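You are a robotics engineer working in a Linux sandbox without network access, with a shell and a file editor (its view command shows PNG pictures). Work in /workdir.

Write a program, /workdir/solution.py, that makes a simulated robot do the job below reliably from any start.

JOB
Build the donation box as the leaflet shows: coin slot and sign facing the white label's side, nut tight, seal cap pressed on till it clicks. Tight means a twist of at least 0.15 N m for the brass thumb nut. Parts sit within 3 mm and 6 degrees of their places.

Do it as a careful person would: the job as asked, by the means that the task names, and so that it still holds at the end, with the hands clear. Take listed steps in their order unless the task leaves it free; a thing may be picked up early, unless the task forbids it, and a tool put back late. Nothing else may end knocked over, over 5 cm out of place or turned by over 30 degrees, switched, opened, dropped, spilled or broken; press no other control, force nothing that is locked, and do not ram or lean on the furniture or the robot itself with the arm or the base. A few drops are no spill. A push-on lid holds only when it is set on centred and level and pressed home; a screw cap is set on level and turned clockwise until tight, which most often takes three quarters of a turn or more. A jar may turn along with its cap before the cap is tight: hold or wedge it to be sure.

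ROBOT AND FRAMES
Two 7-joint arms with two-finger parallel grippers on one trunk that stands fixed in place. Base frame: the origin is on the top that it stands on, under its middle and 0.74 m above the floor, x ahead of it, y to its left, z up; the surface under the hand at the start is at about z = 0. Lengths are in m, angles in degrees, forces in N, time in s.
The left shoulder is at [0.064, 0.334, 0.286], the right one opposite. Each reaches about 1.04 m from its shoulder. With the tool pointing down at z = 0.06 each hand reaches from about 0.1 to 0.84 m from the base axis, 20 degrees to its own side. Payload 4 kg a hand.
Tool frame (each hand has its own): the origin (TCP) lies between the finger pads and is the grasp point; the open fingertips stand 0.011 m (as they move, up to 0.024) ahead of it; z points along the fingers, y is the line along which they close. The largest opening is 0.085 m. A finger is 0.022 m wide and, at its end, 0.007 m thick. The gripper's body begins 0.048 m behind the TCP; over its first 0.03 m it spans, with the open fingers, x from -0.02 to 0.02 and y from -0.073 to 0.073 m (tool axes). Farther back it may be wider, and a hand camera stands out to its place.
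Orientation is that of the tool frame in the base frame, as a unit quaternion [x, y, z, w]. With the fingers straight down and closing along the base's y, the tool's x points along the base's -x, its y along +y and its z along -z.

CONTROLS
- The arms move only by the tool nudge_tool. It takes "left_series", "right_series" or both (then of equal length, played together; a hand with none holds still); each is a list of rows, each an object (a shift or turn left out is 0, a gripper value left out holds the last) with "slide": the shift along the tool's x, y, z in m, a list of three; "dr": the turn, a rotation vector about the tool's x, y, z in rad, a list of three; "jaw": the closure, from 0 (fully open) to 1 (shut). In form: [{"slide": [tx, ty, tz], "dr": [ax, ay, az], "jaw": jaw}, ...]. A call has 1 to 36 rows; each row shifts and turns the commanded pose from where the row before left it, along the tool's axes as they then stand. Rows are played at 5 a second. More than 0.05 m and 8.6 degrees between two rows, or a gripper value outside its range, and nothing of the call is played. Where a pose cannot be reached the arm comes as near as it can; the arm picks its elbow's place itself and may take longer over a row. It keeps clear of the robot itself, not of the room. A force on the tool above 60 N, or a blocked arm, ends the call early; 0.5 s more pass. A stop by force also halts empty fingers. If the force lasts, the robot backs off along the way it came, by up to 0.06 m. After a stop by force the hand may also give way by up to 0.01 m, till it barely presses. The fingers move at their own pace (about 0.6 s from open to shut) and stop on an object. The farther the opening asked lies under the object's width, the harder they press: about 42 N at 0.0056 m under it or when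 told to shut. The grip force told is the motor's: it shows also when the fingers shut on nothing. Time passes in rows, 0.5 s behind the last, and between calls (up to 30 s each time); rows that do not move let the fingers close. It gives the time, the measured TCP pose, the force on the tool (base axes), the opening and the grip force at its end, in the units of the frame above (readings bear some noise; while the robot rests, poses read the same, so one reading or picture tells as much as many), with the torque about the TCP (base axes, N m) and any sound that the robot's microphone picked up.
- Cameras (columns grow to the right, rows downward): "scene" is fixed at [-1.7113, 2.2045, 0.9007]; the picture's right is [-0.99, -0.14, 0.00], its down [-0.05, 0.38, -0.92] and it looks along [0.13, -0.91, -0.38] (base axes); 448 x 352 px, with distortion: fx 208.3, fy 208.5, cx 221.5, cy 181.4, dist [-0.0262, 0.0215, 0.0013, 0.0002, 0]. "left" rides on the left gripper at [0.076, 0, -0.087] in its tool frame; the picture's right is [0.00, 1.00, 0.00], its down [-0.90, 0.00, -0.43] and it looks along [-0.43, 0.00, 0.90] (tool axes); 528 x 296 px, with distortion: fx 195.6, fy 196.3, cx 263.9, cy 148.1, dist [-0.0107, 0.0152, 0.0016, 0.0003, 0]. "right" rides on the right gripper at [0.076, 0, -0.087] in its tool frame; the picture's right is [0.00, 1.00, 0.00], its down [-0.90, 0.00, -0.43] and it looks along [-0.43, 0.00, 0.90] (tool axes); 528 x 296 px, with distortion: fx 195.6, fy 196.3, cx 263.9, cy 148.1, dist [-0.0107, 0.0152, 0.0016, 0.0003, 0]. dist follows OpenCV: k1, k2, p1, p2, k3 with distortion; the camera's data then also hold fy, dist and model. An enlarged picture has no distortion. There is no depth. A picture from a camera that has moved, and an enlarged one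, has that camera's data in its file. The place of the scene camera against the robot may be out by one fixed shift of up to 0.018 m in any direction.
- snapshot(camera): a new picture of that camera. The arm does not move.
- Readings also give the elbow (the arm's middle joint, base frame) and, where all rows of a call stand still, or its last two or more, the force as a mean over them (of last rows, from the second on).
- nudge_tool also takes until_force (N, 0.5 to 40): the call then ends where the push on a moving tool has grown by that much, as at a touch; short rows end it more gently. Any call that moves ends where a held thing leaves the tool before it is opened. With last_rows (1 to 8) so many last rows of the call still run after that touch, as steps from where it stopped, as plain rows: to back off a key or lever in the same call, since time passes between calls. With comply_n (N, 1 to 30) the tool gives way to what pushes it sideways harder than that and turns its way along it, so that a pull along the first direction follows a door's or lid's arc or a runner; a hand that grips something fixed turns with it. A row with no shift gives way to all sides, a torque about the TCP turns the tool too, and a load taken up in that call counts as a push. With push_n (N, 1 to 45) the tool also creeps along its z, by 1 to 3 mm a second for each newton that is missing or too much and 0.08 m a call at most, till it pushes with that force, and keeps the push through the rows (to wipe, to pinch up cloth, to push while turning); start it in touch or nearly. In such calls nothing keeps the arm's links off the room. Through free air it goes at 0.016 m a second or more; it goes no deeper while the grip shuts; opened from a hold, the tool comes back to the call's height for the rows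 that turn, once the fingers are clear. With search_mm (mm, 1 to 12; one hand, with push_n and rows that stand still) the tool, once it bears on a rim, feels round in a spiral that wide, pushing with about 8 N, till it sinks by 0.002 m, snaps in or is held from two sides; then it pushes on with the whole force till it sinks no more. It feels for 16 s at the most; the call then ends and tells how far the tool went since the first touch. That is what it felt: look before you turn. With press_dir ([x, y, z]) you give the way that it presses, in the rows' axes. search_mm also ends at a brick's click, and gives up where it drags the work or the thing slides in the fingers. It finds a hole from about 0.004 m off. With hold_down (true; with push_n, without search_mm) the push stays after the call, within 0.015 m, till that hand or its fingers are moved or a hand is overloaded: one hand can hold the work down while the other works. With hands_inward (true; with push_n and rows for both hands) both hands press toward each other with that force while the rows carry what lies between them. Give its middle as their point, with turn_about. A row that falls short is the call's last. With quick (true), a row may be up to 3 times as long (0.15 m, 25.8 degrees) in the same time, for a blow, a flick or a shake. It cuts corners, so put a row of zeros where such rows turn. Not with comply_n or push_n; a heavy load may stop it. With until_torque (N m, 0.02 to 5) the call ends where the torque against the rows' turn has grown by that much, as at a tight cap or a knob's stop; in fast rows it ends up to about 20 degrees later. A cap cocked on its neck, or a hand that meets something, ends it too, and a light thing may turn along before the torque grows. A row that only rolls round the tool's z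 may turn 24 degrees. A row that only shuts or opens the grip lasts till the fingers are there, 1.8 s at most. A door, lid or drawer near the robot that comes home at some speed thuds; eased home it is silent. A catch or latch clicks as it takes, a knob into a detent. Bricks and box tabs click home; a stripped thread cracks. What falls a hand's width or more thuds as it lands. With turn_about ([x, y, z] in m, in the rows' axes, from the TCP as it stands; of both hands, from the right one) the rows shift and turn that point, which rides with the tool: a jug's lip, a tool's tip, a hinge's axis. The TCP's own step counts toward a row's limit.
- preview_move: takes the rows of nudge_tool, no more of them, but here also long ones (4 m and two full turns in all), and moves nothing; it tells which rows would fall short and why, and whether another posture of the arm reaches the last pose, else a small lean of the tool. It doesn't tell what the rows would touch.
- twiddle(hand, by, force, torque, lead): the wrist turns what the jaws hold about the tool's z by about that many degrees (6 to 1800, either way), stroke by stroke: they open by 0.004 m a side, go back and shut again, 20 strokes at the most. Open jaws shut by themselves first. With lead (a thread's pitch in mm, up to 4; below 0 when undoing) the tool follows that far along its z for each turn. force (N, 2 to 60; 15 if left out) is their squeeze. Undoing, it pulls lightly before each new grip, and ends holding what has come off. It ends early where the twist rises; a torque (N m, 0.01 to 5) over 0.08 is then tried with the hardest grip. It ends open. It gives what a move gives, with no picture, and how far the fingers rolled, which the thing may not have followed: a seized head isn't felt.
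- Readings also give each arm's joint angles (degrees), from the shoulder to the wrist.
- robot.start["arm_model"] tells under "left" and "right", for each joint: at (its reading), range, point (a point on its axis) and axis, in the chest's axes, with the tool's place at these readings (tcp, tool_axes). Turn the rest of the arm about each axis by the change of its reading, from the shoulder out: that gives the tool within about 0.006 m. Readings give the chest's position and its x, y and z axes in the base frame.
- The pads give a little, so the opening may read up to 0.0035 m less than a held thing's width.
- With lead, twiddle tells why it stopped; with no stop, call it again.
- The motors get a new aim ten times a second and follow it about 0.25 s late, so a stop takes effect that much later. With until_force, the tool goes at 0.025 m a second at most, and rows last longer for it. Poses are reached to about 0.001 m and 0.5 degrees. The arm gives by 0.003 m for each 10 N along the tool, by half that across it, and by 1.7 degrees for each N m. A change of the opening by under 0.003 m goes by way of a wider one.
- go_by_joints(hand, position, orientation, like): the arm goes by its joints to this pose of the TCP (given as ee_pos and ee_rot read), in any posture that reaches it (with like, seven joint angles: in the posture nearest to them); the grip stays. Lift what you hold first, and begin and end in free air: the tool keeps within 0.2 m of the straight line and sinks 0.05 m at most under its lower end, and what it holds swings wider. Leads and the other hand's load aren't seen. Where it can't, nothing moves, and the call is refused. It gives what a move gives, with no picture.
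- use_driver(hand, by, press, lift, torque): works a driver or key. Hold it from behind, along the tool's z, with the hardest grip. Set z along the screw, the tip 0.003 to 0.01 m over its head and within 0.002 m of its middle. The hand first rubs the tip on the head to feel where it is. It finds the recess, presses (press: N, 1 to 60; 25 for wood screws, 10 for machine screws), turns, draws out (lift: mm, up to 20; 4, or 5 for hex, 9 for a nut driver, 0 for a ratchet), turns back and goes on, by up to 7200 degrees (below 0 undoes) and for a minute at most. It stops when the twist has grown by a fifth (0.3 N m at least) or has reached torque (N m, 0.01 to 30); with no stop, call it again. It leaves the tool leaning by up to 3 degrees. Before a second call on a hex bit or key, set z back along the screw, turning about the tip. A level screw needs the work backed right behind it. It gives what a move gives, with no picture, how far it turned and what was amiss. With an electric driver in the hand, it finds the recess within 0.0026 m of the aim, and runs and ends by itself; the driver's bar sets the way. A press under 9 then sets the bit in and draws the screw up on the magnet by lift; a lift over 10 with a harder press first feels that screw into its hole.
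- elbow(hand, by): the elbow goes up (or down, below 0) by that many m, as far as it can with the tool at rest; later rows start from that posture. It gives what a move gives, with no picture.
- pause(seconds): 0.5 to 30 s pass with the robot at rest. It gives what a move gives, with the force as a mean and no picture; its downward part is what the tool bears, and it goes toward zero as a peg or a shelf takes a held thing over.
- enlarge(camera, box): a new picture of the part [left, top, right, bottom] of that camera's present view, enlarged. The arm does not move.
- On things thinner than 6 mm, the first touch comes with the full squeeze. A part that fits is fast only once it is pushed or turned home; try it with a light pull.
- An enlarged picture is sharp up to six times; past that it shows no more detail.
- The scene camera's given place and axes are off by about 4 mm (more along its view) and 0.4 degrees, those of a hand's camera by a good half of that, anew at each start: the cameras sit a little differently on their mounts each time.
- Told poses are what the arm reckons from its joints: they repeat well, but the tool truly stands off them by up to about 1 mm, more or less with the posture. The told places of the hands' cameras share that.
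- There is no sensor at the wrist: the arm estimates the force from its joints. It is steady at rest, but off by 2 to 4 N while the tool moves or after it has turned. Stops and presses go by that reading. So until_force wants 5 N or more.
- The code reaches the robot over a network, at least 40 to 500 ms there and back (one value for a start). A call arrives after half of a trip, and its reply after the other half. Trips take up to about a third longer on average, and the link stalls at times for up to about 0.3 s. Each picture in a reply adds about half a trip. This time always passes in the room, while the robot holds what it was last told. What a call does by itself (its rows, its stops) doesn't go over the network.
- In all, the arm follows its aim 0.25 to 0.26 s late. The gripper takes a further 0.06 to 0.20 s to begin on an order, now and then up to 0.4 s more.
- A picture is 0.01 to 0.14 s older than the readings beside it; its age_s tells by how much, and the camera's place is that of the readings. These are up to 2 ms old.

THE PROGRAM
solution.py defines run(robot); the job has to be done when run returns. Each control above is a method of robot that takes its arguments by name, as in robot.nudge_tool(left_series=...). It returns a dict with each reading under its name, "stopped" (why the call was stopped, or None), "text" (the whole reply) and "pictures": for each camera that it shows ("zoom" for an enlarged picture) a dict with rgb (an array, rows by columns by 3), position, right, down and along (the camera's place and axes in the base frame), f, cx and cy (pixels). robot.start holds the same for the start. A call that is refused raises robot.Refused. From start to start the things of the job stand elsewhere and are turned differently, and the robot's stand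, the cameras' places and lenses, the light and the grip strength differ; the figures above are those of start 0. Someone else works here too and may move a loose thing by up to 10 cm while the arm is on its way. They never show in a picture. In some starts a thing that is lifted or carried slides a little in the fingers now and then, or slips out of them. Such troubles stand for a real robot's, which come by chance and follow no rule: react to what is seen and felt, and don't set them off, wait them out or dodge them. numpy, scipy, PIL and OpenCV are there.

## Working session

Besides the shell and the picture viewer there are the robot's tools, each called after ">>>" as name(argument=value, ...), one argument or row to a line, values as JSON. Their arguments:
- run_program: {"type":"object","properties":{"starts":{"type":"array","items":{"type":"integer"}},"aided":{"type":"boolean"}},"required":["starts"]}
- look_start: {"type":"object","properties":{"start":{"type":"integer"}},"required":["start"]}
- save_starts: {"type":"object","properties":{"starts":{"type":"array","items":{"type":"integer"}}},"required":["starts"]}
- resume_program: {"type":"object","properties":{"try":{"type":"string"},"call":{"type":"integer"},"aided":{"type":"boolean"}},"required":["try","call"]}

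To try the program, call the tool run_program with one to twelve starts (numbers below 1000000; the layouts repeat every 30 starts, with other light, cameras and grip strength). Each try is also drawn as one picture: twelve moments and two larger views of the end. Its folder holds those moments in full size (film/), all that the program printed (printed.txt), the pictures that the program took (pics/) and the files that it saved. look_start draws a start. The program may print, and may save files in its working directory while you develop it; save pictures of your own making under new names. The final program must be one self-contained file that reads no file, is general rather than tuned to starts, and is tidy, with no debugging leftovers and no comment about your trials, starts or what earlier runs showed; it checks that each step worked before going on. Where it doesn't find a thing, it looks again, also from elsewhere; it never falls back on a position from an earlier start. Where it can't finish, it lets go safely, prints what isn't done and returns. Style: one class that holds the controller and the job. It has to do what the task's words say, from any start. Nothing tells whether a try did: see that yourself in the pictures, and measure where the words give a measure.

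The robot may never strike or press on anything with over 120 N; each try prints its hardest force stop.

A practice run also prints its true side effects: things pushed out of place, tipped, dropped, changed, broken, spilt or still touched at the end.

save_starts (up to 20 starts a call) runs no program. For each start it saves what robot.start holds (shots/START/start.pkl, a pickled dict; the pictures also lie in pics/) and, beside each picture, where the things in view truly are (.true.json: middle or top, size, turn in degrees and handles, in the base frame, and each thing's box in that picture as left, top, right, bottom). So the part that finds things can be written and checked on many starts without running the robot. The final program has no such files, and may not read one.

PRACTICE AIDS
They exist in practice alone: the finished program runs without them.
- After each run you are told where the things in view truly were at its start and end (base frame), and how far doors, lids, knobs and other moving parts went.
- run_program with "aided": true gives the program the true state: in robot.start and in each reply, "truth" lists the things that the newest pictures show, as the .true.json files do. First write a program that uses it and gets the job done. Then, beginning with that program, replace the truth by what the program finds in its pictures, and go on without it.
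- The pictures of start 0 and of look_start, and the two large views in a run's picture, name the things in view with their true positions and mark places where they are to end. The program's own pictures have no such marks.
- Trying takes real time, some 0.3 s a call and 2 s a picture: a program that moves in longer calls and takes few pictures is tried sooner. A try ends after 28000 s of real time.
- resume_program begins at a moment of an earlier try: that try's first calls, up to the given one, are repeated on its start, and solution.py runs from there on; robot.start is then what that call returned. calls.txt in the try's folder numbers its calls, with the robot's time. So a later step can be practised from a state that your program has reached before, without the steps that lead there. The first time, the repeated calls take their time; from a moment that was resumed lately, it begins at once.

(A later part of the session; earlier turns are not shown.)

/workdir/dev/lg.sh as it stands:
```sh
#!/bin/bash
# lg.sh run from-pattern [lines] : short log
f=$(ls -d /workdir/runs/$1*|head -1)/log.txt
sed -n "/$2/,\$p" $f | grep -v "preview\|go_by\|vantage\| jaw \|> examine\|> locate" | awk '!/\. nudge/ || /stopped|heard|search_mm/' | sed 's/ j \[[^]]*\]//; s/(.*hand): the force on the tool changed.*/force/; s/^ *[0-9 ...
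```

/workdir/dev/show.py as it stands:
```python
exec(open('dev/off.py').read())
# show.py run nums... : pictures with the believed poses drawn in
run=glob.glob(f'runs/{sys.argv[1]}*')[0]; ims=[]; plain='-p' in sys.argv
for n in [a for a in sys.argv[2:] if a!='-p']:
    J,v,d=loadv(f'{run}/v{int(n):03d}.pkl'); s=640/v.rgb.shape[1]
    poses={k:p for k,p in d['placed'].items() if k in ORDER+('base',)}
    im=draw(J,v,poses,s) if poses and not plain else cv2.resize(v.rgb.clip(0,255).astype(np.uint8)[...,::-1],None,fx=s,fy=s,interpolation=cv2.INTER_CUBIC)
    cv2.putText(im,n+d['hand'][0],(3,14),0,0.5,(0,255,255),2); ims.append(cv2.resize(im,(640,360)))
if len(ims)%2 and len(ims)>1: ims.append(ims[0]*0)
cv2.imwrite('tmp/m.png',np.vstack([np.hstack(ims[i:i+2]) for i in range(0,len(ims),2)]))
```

```bash
cd /workdir; W=200 dev/lg.sh 032_start1/ "add lid" 30; echo;  W=200 dev/lg.sh 032_start8 "add cap" 45; grep TRUE runs/032_start{1,2,8,15}/log.txt | grep -v "base\|case"
```

```text
#341 > add cap
#347 search cap 2 34 e0.84 c0.98 m0.00 s2.0 =1.33 at[156,-49,3] t0.3 ERR[-2.7,1,-6.1] y0.0 t0.3 | 1.22(180) 0.98(90) 0.97(89) 0.87(90) 0.81(92) 1s
#347 rate cap e0.85 c0.98 m0.00 s2.0 =1.33 at[156,-49,3] t0.4 ERR[-3.3,1.5,-6.1] y0.0 t0.4
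#347 > pick cap
#352 approach left True lean 0.0 grip [0,0,34] [0,-0,-1]
#352 > close_in left cap
#353 rate cap e0.80 c0.96 m0.00 s1.0 =1.29 at[159,-49,6] t0.3 ERR[0.4,1,-2.7] y-0.2 t0.3
#357 > insert
#358 FORCED DROP cap 15
#359 . nudge l 18 [317.7,4.7,277.3] F [-2,-0,2] heard: thud
#360 !! insert the cap has left the fingers
#360 > regain 1
#370 rate base+case+lid+nut e0.61 c0.98 m0.46 s1.3 =1.24 at[317,5,97] t0.1 ERR[-0.7,-0.9,0.6] y-0.0 t0.1
#372 > add cap
#385 search cap 4 34 e0.75 c0.17 m0.00 s0.5 =0.75 BAD at[365,-43,17] t172.8 ERR[329.5,-82,7.3] y0.4 t38.8 | 0.68(95) 0.64(94) 0.55(160) 0.55(95) 0.54(149) 3s
#385 search cap 4 720 e0.64 c0.19 m0.00 s0.6 =0.74 BAD at[314,7,160] t134.8 ERR[277.8,-31.8,149.9] y0.2 t0.8 | 0.70(71) 0.67(64) 0.67(75) 0.67(138) 0.65(76) 0.64(94) 0.64(129) 0.63(68) 0.60(101) 9s
#391 search cap 2 34 e0.00 c0.70 m0.00 s0.0 =0.00 BAD at[355,-35,149] t0.0 ERR[319.5,-74,139.3] y0.0 t-134.0 | 0.00(180) 0.00(90) 0.00(90) 0.00(90) 0.00(90) 1s
#391 search cap 2 720 e0.00 c0.70 m0.00 s0.0 =0.00 BAD at[355,-35,149] t0.0 ERR[319.5,-74,139.3] y0.0 t-134.0 | 0.00(45) 0.00(45) 0.00(45) 0.00(45) 0.00(45) 0.00(45) 0.00(75) 0.00(75) 0.00(75) 1s
#391 rate cap e0.57 c0.21 m0.00 s0.6 =0.68 BAD at[365,-43,17] t174.9 ERR[328.6,-81.6,7.3] y0.3 t40.9
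#398 search cap 2 34 e0.00 c0.70 m0.00 s0.0 =0.00 BAD at[304,-3,16] t0.0 ERR[267.8,-41.8,6] y0.0 t-134.0 | 0.00(180) 0.00(90) 0.00(90) 0.00(90) 0.00(90) 1s
#398 search cap 2 720 e0.00 c0.70 m0.00 s0.0 =0.00 BAD at[304,-3,16] t0.0 ERR[267.8,-41.8,6] y0.0 t-134.0 | 0.00(45) 0.00(45) 0.00(45) 0.00(45) 0.00(45) 0.00(45) 0.00(75) 0.00(75) 0.00(75) 2s
#398 rate cap e0.48 c0.28 m0.00 s0.3 =0.41 BAD at[317,5,158] t137.3 ERR[280.6,-33.6,148.3] y-0.1 t3.3
#398 > survey
#440 search cap 12 34 e0.71 c0.90 m0.00 s2.7 =1.17 at[32,41,11] t94.0 ERR[-4.4,2,0.5] y0.2 t-40.0 | 1.14(81) 1.12(87) 1.11(64) 1.10(84) 1.07(16) 8s
#446 search cap 2 34 e0.51 c0.96 m0.00 s1.5 =0.99 at[39,43,13] t40.9 ERR[2.6,4.4,3.1] y0.3 t-93.1 | 0.87(51) 0.84(142) 0.74(56) 0.67(92) 0.67(89) 1s
#446 search cap 2 720 e0.58 c0.98 m0.00 s1.3 =1.07 at[37,44,13] t42.5 ERR[0.6,4.8,3.2] y0.1 t-91.5 | 1.05(151) 1.03(29) 0.97(26) 0.90(42) 0.84(140) 0.83(117) 0.77(128) 0.84(100) 0.75(49) 1s
#446 rate cap e0.46 c0.95 m0.00 s1.1 =0.94 at[34,42,9] t99.2 ERR[-1.9,3.2,-1.2] y0.2 t-34.8
#449 search cap 3 34 e0.45 c0.84 m0.00 s1.8 =0.87 at[34,44,8] t27.5 ERR[-1.6,5.2,-1.8] y-0.3 t-106.5 | 0.86(47) 0.70(18) 0.71(155) 0.66(48) 0.64(77) 1s
#449 search cap 3 720 e0.51 c0.83 m0.00 s1.7 =0.93 at[31,44,6] t139.3 ERR[-5.2,5.2,-3.8] y-0.1 t5.3 | 0.89(167) 0.83(71) 0.83(40) 0.82(76) 0.82(15) 0.86(53) 0.86(66) 0.77(148) 0.75(128) 2s
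#449 rate cap e0.56 c0.97 m0.00 s1.6 =1.05 at[35,42,11] t41.4 ERR[-0.7,2.6,1.3] y-0.4 t-92.6
#449 > pick cap
#449 > shove cap
#451 !! pick there was no way to grip the cap where it lay
#451 > regain 2
#451 > place_base
#458 search base 2 36 e0.62 c0.99 m0.47 s1.3 =1.25 at[317,5,94] t0.3 ERR[-0.9,-1.4,-1.6] y-0.1 t0.3 | 0.82(180) 0.79(90) 0.78(90) 0.65(37) 0.48(40) 3s
#458 rate base+case+lid+nut e0.61 c0.99 m0.47 s1.3 =1.25 at[317,5,95] t0.3 ERR[-0.8,-1.3,-1.4] y-0.1 t0.3
#460 > add cap
#466 search cap 2 34 e0.49 c0.85 m0.00 s1.1 =0.92 at[35,43,14] t168.5 ERR[-0.9,3.7,4.2] y0.1 t34.5 | 0.92(157) 0.83(164) 0.82(143) 0.73(166) 0.72(83) 1s
#466 search cap 2 720 e0.49 c0.92 m0.00 s1.0 =0.95 at[33,42,13] t31.2 ERR[-2.6,2.7,2.5] y0.2 t-102.8 | 0.90(93) 0.90(136) 0.88(151) 0.86(112) 0.85(160) 0.84(67) 0.81(31) 0.72(108) 0.76(44) 1s
#466 rate cap e0.58 c0.94 m0.00 s1.1 =1.05 at[34,41,11] t42.5 ERR[-1.8,1.6,1.5] y-0.5 t-91.5
#466 > pick cap
#466 > shove cap
#468 !! pick there was no way to grip the cap where it lay
#468 > regain 1
runs/032_start1/log.txt:TRUE coin slot lid [0.338, -0.243, 0.045] 118.0 52 [0.003, 0.087]
runs/032_start1/log.txt:TRUE appeal sign [0.338, -0.325, 0.06] -97.0 54 [-0.004, 0.125]
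runs/032_start1/log.txt:TRUE brass thumb nut [0.143, 0.189, 0.013] 46.0 0 [0.0, 0.026]
runs/032_start1/log.txt:TRUE red seal cap [0.146, 0.065, 0.009] 96.0 0 [0.0, 0.018]
runs/032_start2/log.txt:TRUE coin slot lid [0.379, 0.001, 0.147] -180.0 0 [0.134, 0.16]
runs/032_start2/log.txt:TRUE appeal sign [0.272, -0.032, 0.057] 180.0 61 [-0.006, 0.12]
runs/032_start2/log.txt:TRUE brass thumb nut [0.379, 0.002, 0.16] -144.0 0 [0.147, 0.173]
runs/032_start2/log.txt:TRUE red seal cap [0.379, 0.002, 0.184] 41.0 0 [0.175, 0.193]
runs/032_start8/log.txt:TRUE coin slot lid [0.318, 0.006, 0.147] -90.0 0 [0.134, 0.16]
runs/032_start8/log.txt:TRUE appeal sign [0.335, -0.24, 0.055] -90.0 0 [0.007, 0.103]
runs/032_start8/log.txt:TRUE brass thumb nut [0.318, 0.006, 0.16] 54.0 0 [0.147, 0.173]
runs/032_start8/log.txt:TRUE red seal cap [0.036, 0.039, 0.01] 132.0 134 [-0.005, 0.026]
runs/032_start15/log.txt:TRUE coin slot lid [0.479, 0.012, 0.147] 180.0 0 [0.134, 0.16]
runs/032_start15/log.txt:TRUE appeal sign [0.31, -0.035, 0.055] -180.0 0 [0.007, 0.103]
runs/032_start15/log.txt:TRUE brass thumb nut [0.389, -0.209, 0.013] -141.0 90 [-0.003, 0.03]
runs/032_start15/log.txt:TRUE red seal cap [0.572, 0.143, 0.009] 155.0 0 [0.0, 0.018]sed: can't read /workdir/runs/032_start1/calls.txt/log.txt: Not a directory
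```

```bash
cd /workdir; sed -i 's#ls -d /workdir/runs/$1\*|head -1#ls -d /workdir/runs/$1 /workdir/runs/$1* 2>/dev/null|head -1#' dev/lg.sh; sed -i "s#run=glob.glob(f'runs/{sys.argv\[1\]}\*')\[0\]#run=sorted(glob.glob(f'runs/{sys.argv[1]}*'))[0]#" dev/show.py; W=200 dev/lg.sh 032_start1 "FORCED" 22; W=200 dev/lg.sh 032_start15 "#263" 30 | cut -c1-140; W=160 dev/lg.sh 032_start16 "add sign" 40;  W=160 dev/lg.sh 032_start2 "FORCED DROP lid" 30; python3 dev/show.py 032_start2 558 561 564 567 -p || ls runs/032_start2/v5[56]*
```

```text
#143 FORCED DROP lid 14
#144 . nudge l 17 [312.2,-120.1,319.8] F [1,-0,1] heard: thud,thud
#145 !! insert the lid has left the fingers
#145 > regain 1
#153 rate base+case e0.62 c0.98 m0.02 s1.6 =1.12 at[315,-123,97] t0.0 ERR[1.1,-3.2,0.8] y0.6 t0.0
#155 > add lid
#167 search lid 4 72 e0.36 c0.56 m0.18 s2.8 =0.70 BAD at[331,-239,21] t4.8 ERR[-6.6,4.3,-23.9] y-11.2 t-47.2 | 0.68(172) 0.68(178) 0.62(179) 0.62(174) 0.46(78) 4s
#167 search lid 4 1440 e0.44 c0.80 m0.05 s2.8 =0.86 at[335,-235,48] t59.6 ERR[-3.1,7.6,3] y5.1 t7.6 | 0.85(29) 0.74(163) 0.71(149) 0.71(152) 0.67(169) 0.66(84) 0.63(178) 0.61(79) 0.57(113) 11s
#173 search lid 2 72 e0.30 c0.69 m0.00 s1.8 =0.64 BAD at[322,-270,15] t178.6 ERR[-15.6,-27.2,-30.3] y-178.9 t126.6 | 0.64(91) 0.63(178) 0.56(77) 0.56(46) 0.56(169) 1s
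#173 search lid 2 1440 e0.40 c0.85 m0.45 s1.8 =0.96 at[336,-244,35] t37.2 ERR[-2.3,-0.8,-10] y-9.2 t-14.8 | 0.69(132) 0.65(139) 0.65(106) 0.63(180) 0.62(163) 0.62(162) 0.59(123) 0.58(132) 0.55(94) 5s
#173 rate lid e0.39 c0.66 m-0.18 s1.8 =0.67 BAD at[338,-237,49] t55.8 ERR[-0.5,5.8,3.9] y1.9 t3.8
#181 search lid 2 72 e0.43 c0.69 m0.09 s1.7 =0.80 at[345,-246,24] t3.6 ERR[7.4,-2.8,-21.5] y10.4 t-48.4 | 0.68(173) 0.67(179) 0.66(172) 0.64(177) 0.50(99) 1s
#181 search lid 2 1440 e0.79 c0.98 m0.45 s1.9 =1.41 at[338,-243,44] t52.5 ERR[-0.5,-0.2,-0.9] y0.5 t0.5 | 1.15(179) 0.99(90) 0.98(180) 0.96(179) 0.92(179) 0.89(90) 0.86(180) 0.80(20) 0.72(157) 3s
#181 rate lid e0.34 c0.63 m0.00 s1.8 =0.65 BAD at[345,-253,24] t176.8 ERR[7.4,-9.6,-20.9] y-0.2 t124.8
#181 > pick lid
#181 > shove lid
#183 !! pick there was no way to grip the lid where it lay
#183 > regain 2
#183 > place_base
#189 search base 2 36 e0.63 c0.96 m0.09 s1.6 =1.14 at[316,-122,97] t0.5 ERR[1.7,-2.5,1] y0.5 t0.5 | 1.12(180) 1.11(90) 1.11(90) 0.54(37) 0.52(137) 2s
#189 rate base+case e0.63 c0.96 m0.09 s1.6 =1.13 at[316,-122,97] t0.5 ERR[1.6,-2.5,1] y0.5 t0.5
#192 search base 3 36 e0.62 c0.91 m0.43 s2.3 =1.21 at[315,-122,97] t0.4 ERR[1.5,-2.5,1.2] y0.4 t0.4 | 1.05(180) 1.03(90) 0.94(90) 0.51(46) 0.51(136) 3s
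#263 search nut 12 50 e0.45 c0.93 m0.00 s8.9 =0.91 at[447,8,154] t97.3 ERR[57.7,216.8,140.6] y-0.2 t7.3 | 0.89(121) 0.85(29) 0.84(137) 0.82(
#270 search nut 2 50 e0.24 c0.98 m0.00 s1.8 =0.73 BAD at[448,8,150] t5.3 ERR[59.2,216.9,137.4] y-0.1 t-84.7 | 0.73(87) 0.73(66) 0.70(71) 0.6
#270 search nut 2 720 e0.27 c0.94 m0.00 s2.0 =0.74 BAD at[458,-8,171] t116.1 ERR[68.6,201.5,158.4] y0.3 t26.1 | 0.74(46) 0.73(66) 0.73(172) 
#270 rate nut e0.30 c0.97 m0.00 s2.0 =0.79 BAD at[448,7,155] t95.4 ERR[58.8,216.1,142.3] y-0.0 t5.4
#270 > survey
#304 search nut 10 50 e0.49 c0.99 m0.00 s5.4 =0.98 at[450,6,155] t80.6 ERR[60.6,214.7,142.2] y0.3 t-9.4 | 0.87(149) 0.85(27) 0.84(89) 0.83(8
#311 search nut 2 50 e0.33 c0.96 m0.00 s1.9 =0.81 BAD at[462,12,162] t69.8 ERR[73,220.7,149.4] y-0.4 t-20.2 | 0.80(90) 0.75(82) 0.75(107) 0.
#311 search nut 2 720 e0.37 c0.98 m0.00 s2.0 =0.85 BAD at[462,2,162] t59.6 ERR[72.7,210.7,149.2] y0.2 t-30.4 | 0.85(88) 0.80(88) 0.78(102) 0
#311 rate nut e0.32 c0.97 m0.00 s1.9 =0.80 BAD at[450,6,155] t87.6 ERR[60.7,214.8,141.5] y0.0 t-2.4
#311 !! locate the nut is nowhere to be seen
#311 > finish
TRUE donation box base [0.479,0.012,0.096] -180.0 0 [0.007,0.185]
TRUE clear coin case [0.48,0.012,0.086] 90.0 0 [0.031,0.141]
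TRUE coin slot lid [0.479,0.012,0.147] 180.0 0 [0.134,0.16]
TRUE appeal sign [0.31,-0.035,0.055] -180.0 0 [0.007,0.103]
TRUE brass thumb nut [0.389,-0.209,0.013] -141.0 90 [-0.003,0.03]
TRUE red seal cap [0.572,0.143,0.009] 155.0 0 [0,0.018]
#371 > add sign
#377 search sign 2 108 e0.76 c0.92 m0.36 s1.8 =1.33 at[310,-34,54] t0.2 ERR[0.1,1.1,-0.6] y0.1 t0.2 | 1.28(180) 0.91(121) 0.84(161) 0.80(127) 0.70(93) 1s
#377 rate sign e0.76 c0.92 m0.36 s1.8 =1.33 at[310,-34,55] t0.2 ERR[0.2,1.1,-0.4] y0.1 t0.2
#377 > pick sign
#380 approach left True lean 0.0 grip [-0,-0,96] [0,0,-1]
#380 > close_in left sign
#381 rate sign e0.89 c0.70 m0.00 s0.9 =1.24 at[310,-34,55] t0.1 ERR[0.3,1,0.2] y0.1 t0.1
#386 > insert
#391 > line_up 36
#393 rate base+case+lid+nut+cap e0.63 c0.97 m0.43 s0.9 =1.25 at[509,50,97] t0.0 ERR[-1.1,-0.3,0.7] y-0.0 t0.0
#393 rate sign e0.74 c0.98 m0.00 s1.4 =1.24 at[508,18,230] t0.7 ERR[0.2,0.5,-2.4] y0.1 t0.7
#393 in hand [-0,-0.2,-2.6] [0.3,-0,-0.1]
#393 off seat 35.0
#395 height -2.0
#397 rate base+case+lid+nut+cap e0.63 c0.89 m0.44 s0.8 =1.21 at[509,50,97] t0.0 ERR[-0.8,-0.5,0.7] y0.0 t0.0
#397 rate sign e0.74 c0.98 m0.00 s1.2 =1.23 at[509,18,192] t1.1 ERR[0.5,0.1,-2.8] y0.5 t0.1
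#397 in hand [0.8,0.5,-3] [0.6,-0.6,0]
#397 off seat 2.4
#397 > release
#401 > accept sign
#401 rate base+case+lid+nut+cap e0.62 c0.94 m0.44 s0.9 =1.22 at[509,49,97] t0.0 ERR[-0.7,-0.6,0.7] y0.1 t0.0
#401 rate sign e0.75 c0.98 m0.00 s1.8 =1.24 at[509,15,194] t2.7 ERR[0.1,-0.3,-1.1] y0.5 t-0.3
#401 rate sign e0.57 c0.92 m0.00 s1.9 =1.03 at[510,15,203] t2.2 ERR[0.7,-0.3,8.3] y0.4 t-0.8
#401 !! add the sign does not sit on its seat
#401 > regain 1
#412 rate base+case+lid+nut+cap e0.63 c0.95 m0.47 s1.2 =1.25 at[509,50,97] t0.0 ERR[-0.5,0.3,0.7] y0.2 t0.0
#414 > add sign
#420 search sign 2 108 e0.72 c0.86 m0.37 s1.8 =1.26 at[509,16,195] t2.8 ERR[0.5,0.7,0.2] y0.4 t-0.2 | 1.25(180) 0.74(133) 0.74(125) 0.74(129) 0.71(174) 2s
#420 rate sign e0.72 c0.87 m0.37 s1.8 =1.26 at[509,16,195] t2.8 ERR[0.5,0.8,0] y0.4 t-0.2
#423 search sign 3 108 e0.70 c0.88 m0.37 s2.6 =1.25 at[510,16,195] t2.8 ERR[0.6,0.8,0.1] y0.3 t-0.2 | 1.22(180) 0.84(153) 0.83(150) 0.77(134) 0.75(130) 3s
#423 rate sign e0.70 c0.88 m0.37 s2.6 =1.25 at[510,16,195] t2.8 ERR[0.6,0.8,0] y0.3 t-0.2
#427 search sign 4 108 e0.71 c0.88 m0.37 s3.5 =1.26 at[510,16,195] t2.9 ERR[0.6,0.5,-0.1] y0.4 t-0.1 | 1.22(180) 0.76(95) 0.75(151) 0.72(152) 0.69(146) 4s
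#427 rate sign e0.71 c0.88 m0.37 s3.5 =1.26 at[510,16,195] t2.9 ERR[0.6,0.6,-0.1] y0.4 t-0.1
#427 > accept sign
#427 rate base+case+lid+nut+cap e0.60 c0.91 m0.43 s1.2 =1.19 at[510,50,97] t0.0 ERR[-0.2,0.2,0.7] y-0.1 t0.0
#427 rate sign e0.70 c0.89 m0.37 s3.5 =1.26 at[510,15,195] t2.9 ERR[0.5,0.5,-0.1] y0.4 t-0.1
#427 rate sign e0.70 c0.88 m0.37 s3.5 =1.26 at[510,16,195] t2.9 ERR[0.5,0.5,-0] y0.4 t-0.1
#427 > pick sign
#432 approach right True lean 3.0 grip [-0,-0,96] [0,0,-1]
#432 > close_in right sign
#218 FORCED DROP lid 20
#219 . nudge l 23 [402.7,49.2,236.8] F [-1,0,-1] heard: thud
#220 !! insert the lid has left the fingers
#220 > regain 1
#228 rate base+case e0.54 c0.37 m-0.13 s1.4 =0.68 BAD at[379,2,97] t0.0 ERR[-0.3,-0.3,0.7] y0.1 t0.0
#228 rate base+case e0.54 c0.37 m-0.13 s1.4 =0.68 BAD at[379,2,97] t0.0 ERR[-0.4,-0.4,0.7] y-0.1 t0.0
#228 rate base+case e0.53 c0.37 m-0.13 s1.4 =0.68 BAD at[379,2,97] t0.0 ERR[-0,-0.4,0.7] y0.7 t0.0
#228 rate base+case e0.52 c0.37 m-0.12 s1.4 =0.67 BAD at[379,2,97] t0.0 ERR[-0.4,-0.3,0.7] y-0.8 t0.0
#228 rate base+case e0.51 c0.36 m-0.15 s1.4 =0.64 BAD at[380,1,97] t0.0 ERR[0.6,-0.6,0.7] y1.7 t0.0
#234 search base 2 36 e0.58 c0.34 m0.00 s1.4 =0.75 BAD at[379,0,97] t0.2 ERR[0.1,-1.6,0.9] y-179.4 t0.2 | 0.75(180) 0.75(90) 0.67(90) 0.38(124) 0.33(147) 2s
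#234 search base 2 1440 e0.58 c0.34 m0.00 s1.4 =0.75 BAD at[379,0,97] t0.2 ERR[0.1,-1.6,0.9] y-179.4 t0.2 | 0.75(90) 0.74(180) 0.67(90) 0.60(138) 0.56(160) 0.40
#234 rate base+case e0.56 c0.45 m-0.11 s1.4 =0.76 BAD at[379,2,97] t0.2 ERR[-0.1,-0.3,1.1] y0.5 t0.2
#247 search base 4 36 e0.53 c0.87 m0.00 s2.8 =0.97 at[378,1,97] t0.1 ERR[-0.6,-1.5,1] y-179.7 t0.1 | 0.93(180) 0.88(90) 0.79(90) 0.42(139) 0.41(132) 4s
#247 search base 4 1440 e0.53 c0.87 m0.00 s2.8 =0.97 at[378,1,97] t0.1 ERR[-0.6,-1.5,1] y-179.7 t0.1 | 0.93(180) 0.88(90) 0.79(90) 0.57(133) 0.55(179) 0.47(102)
#253 search base 2 36 e0.66 c0.98 m0.00 s1.4 =1.15 at[380,2,97] t0.4 ERR[0.7,-0.5,0.7] y-89.6 t0.4 | 1.13(90) 1.03(180) 0.85(90) 0.58(135) 0.55(51) 1s
#253 rate base+case e0.66 c0.67 m-0.46 s1.4 =0.85 at[379,1,97] t0.4 ERR[0.4,-0.8,0.7] y-179.6 t0.4
#256 search base 3 36 e0.63 c0.99 m0.00 s2.0 =1.13 at[379,2,97] t0.1 ERR[0.2,-0,0.7] y0.5 t0.1 | 1.02(90) 0.99(90) 0.85(180) 0.56(37) 0.55(54) 2s
#256 rate base+case e0.65 c0.93 m-0.39 s2.0 =0.99 at[380,2,97] t0.3 ERR[0.7,-0.5,0.7] y-89.5 t0.3
#259 search base 4 36 e0.62 c0.79 m-0.16 s2.7 =0.97 at[379,2,97] t0.1 ERR[-0,-0.1,0.7] y0.6 t0.1 | 0.91(90) 0.88(90) 0.78(180) 0.55(49) 0.49(42) 3s
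#259 rate base+case e0.62 c0.78 m-0.16 s2.7 =0.97 at[379,2,97] t0.1 ERR[0,-0,0.8] y0.6 t0.1
#262 search base 5 36 e0.60 c0.76 m-0.18 s3.4 =0.92 at[379,2,97] t0.1 ERR[0,-0.2,0.7] y0.5 t0.1 | 0.87(90) 0.84(90) 0.75(180) 0.50(49) 0.42(41) 3s
#262 rate base+case e0.60 c0.75 m-0.18 s3.4 =0.92 at[379,2,97] t0.1 ERR[0,-0.1,0.7] y0.5 t0.1
#266 > add lid
#279 search lid 4 72 e0.69 c0.96 m0.00 s3.6 =1.17 at[424,95,24] t170.0 ERR[-0.8,0.3,-0.4] y-89.9 t-0.0 | 1.17(180) 1.16(90) 1.16(90) 0.97(180) 0.87(180) 4s
#285 search lid 2 72 e0.62 c0.88 m0.00 s2.0 =1.07 at[425,96,23] t170.1 ERR[-0.3,1.1,-0.8] y-90.0 t0.1 | 1.06(90) 1.05(89) 1.03(180) 0.85(176) 0.80(180) 1s
#285 rate lid e0.62 c0.88 m0.00 s2.0 =1.07 at[425,96,24] t170.0 ERR[-0.4,0.9,-0.4] y-90.0 t-0.0
#288 search lid 3 72 e0.62 c0.91 m0.00 s3.0 =1.07 at[425,96,23] t170.1 ERR[-0.4,1.1,-0.8] y-89.9 t0.1 | 1.05(180) 1.05(89) 1.04(91) 0.89(180) 0.76(172) 2s
#288 rate lid e0.62 c0.91 m0.00 s3.0 =1.07 at[425,96,23] t170.0 ERR[-0.4,1,-0.6] y-89.9 t-0.0
#291 search lid 4 72 e0.61 c0.90 m0.00 s4.0 =1.06 at[425,96,23] t170.0 ERR[-0.4,0.9,-1] y-0.2 t0.0 | 1.04(90) 1.04(89) 1.04(179) 0.90(180) 0.77(170) 3s
#291 rate lid e0.61 c0.90 m0.00 s4.0 =1.06 at[425,96,23] t170.0 ERR[-0.4,0.8,-0.8] y-90.0 t-0.0
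runs/032_start2/v552.pkl
runs/032_start2/v557.pkl
runs/032_start2/v561.pkl
runs/032_start2/v564.pkl
runs/032_start2/v567.pklTraceback (most recent call last):
  File "/workdir/dev/show.py", line 5, in <module>
    J,v,d=loadv(f'{run}/v{int(n):03d}.pkl'); s=640/v.rgb.shape[1]
          ~~~~~^^^^^^^^^^^^^^^^^^^^^^^^^^^^
  File "<string>", line 30, in loadv
FileNotFoundError: [Errno 2] No such file or directory: 'runs/032_start2/v558.pkl'
```

View /workdir/tmp/m.png

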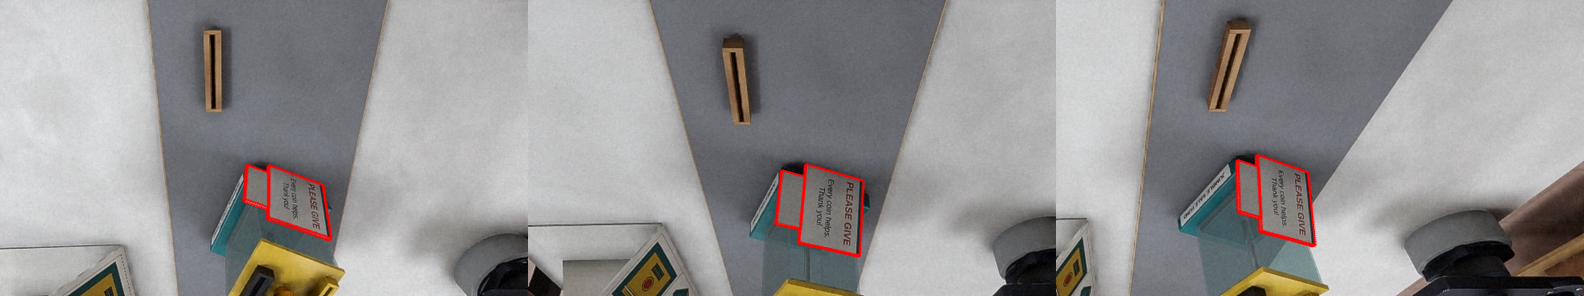

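```bash
cd /workdir; python3 dev/show.py 032_start2 557 561 564 567 -p; cp tmp/m.png tmp/m1.png; python3 - <<'E'
import cv2,glob,numpy as np,subprocess
a=cv2.imread('tmp/m1.png')
subprocess.run('python3 dev/show.py 032_start1 181 167 -p',shell=True); b=cv2.imread('tmp/m.png')
cv2.imwrite('tmp/m.png',np.vstack([a,b]))
E
grep -h "TRUE appeal" runs/032_start{12,16,27}/log.txt runs/031*/log.txt runs/030*/log.txt; grep -h "TRUE coin slot" runs/032_start{12,16,27}/log.txt;  W=160 dev/lg.sh 032_start16 "#432" 40 | grep -v "base+"
```

```text
TRUE appeal sign [0.476, -0.062, 0.195] 176.0 0 [0.147, 0.243]
TRUE appeal sign [0.51, 0.019, 0.195] -180.0 2 [0.147, 0.243]
TRUE appeal sign [0.389, -0.002, 0.195] 169.0 0 [0.147, 0.243]
TRUE appeal sign [0.487, 0.062, 0.195] -17.0 0 [0.147, 0.243]
TRUE appeal sign [0.385, -0.29, 0.055] -90.0 0 [0.007, 0.103]
TRUE appeal sign [0.307, -0.126, 0.051] 70.0 90 [0.007, 0.095]
TRUE appeal sign [0.333, -0.09, 0.195] -90.0 0 [0.147, 0.243]
TRUE appeal sign [0.287, -0.124, 0.195] 96.0 0 [0.147, 0.243]
TRUE appeal sign [0.487, 0.064, 0.195] -18.0 0 [0.147, 0.243]
TRUE appeal sign [0.333, 0.06, 0.195] -90.0 0 [0.147, 0.243]
TRUE appeal sign [0.337, -0.18, 0.195] -138.0 0 [0.147, 0.243]
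TRUE coin slot lid [0.478, -0.03, 0.147] 176.0 0 [0.134, 0.16]
TRUE coin slot lid [0.51, 0.05, 0.147] -180.0 0 [0.134, 0.16]
TRUE coin slot lid [0.395, 0.03, 0.147] 169.0 0 [0.134, 0.16]
#432 approach right True lean 3.0 grip [-0,-0,96] [0,0,-1]
#432 > close_in right sign
#433 rate sign e0.94 c0.70 m0.00 s0.9 =1.29 at[509,14,195] t2.8 ERR[-0.2,-0.7,-0.2] y0.4 t-0.2
#438 > insert
#442 > line_up 36
#444 rate sign e0.75 c0.93 m0.28 s1.8 =1.30 at[512,19,231] t0.3 ERR[0.8,-0.7,-0.2] y0.6 t-0.7
#444 in hand [-1,0.4,-0.4] [-0.4,-0.1,0.2]
#444 off seat 36.2
#447 . nudge r 5 {'until_force': 8} [508.7,19.4,255.1] F [-1,0,3] stopped in row 5 force
#447 height 11.8
#449 rate sign e0.76 c0.92 m0.32 s1.7 =1.31 at[510,18,206] t0.4 ERR[0.3,-0.8,-0.6] y0.6 t-0.6
#449 in hand [-1.6,0.7,-0.4] [-0.3,0.2,0.4]
#449 off seat 11.8
#450 height 36.3
#450 > line_up 36
#452 rate sign e0.75 c0.94 m0.30 s1.8 =1.31 at[510,18,231] t0.4 ERR[-0.1,-0.6,0.1] y0.6 t-0.6
#452 in hand [-1.1,0.9,-0.2] [-0.2,-0,0.3]
#452 off seat 36.5
#456 . nudge r 5 {'until_force': 8} [508,20.2,255.5] F [-1,-2,1] stopped in row 5 force
#456 height 12.4
#457 . nudge r 5 {'search_mm': 5} [508.7,15.9,243.3] F [-0,-2,1] the right tool went since the first touch: [0.0005,-0.0046,-0.0121] stopped in row 5 (right han
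#458 height 0.1
#460 rate sign e0.75 c0.89 m0.29 s1.5 =1.28 at[510,16,195] t1.3 ERR[0.4,-0.9,-0.4] y0.6 t0.3
#460 in hand [-0.8,0.7,-0.3] [-0.3,-0.6,0.4]
#460 off seat 2.3
#460 > release
#464 > accept sign
#464 rate sign e0.73 c0.91 m0.36 s1.8 =1.29 at[511,18,195] t2.2 ERR[0.6,-0.7,-0.2] y-0.0 t0.2
#464 rate sign e0.73 c0.91 m0.36 s1.8 =1.29 at[511,18,195] t2.2 ERR[0.6,-0.7,-0.1] y-0.0 t0.2
#464 > finish
TRUE donation box base [0.51,0.05,0.096] -180.0 0 [0.007,0.185]
TRUE clear coin case [0.51,0.05,0.086] 90.0 180 [0.031,0.141]
TRUE coin slot lid [0.51,0.05,0.147] -180.0 0 [0.134,0.16]
TRUE appeal sign [0.51,0.019,0.195] -180.0 2 [0.147,0.243]
TRUE brass thumb nut [0.51,0.05,0.16] -90.0 0 [0.147,0.173]
```

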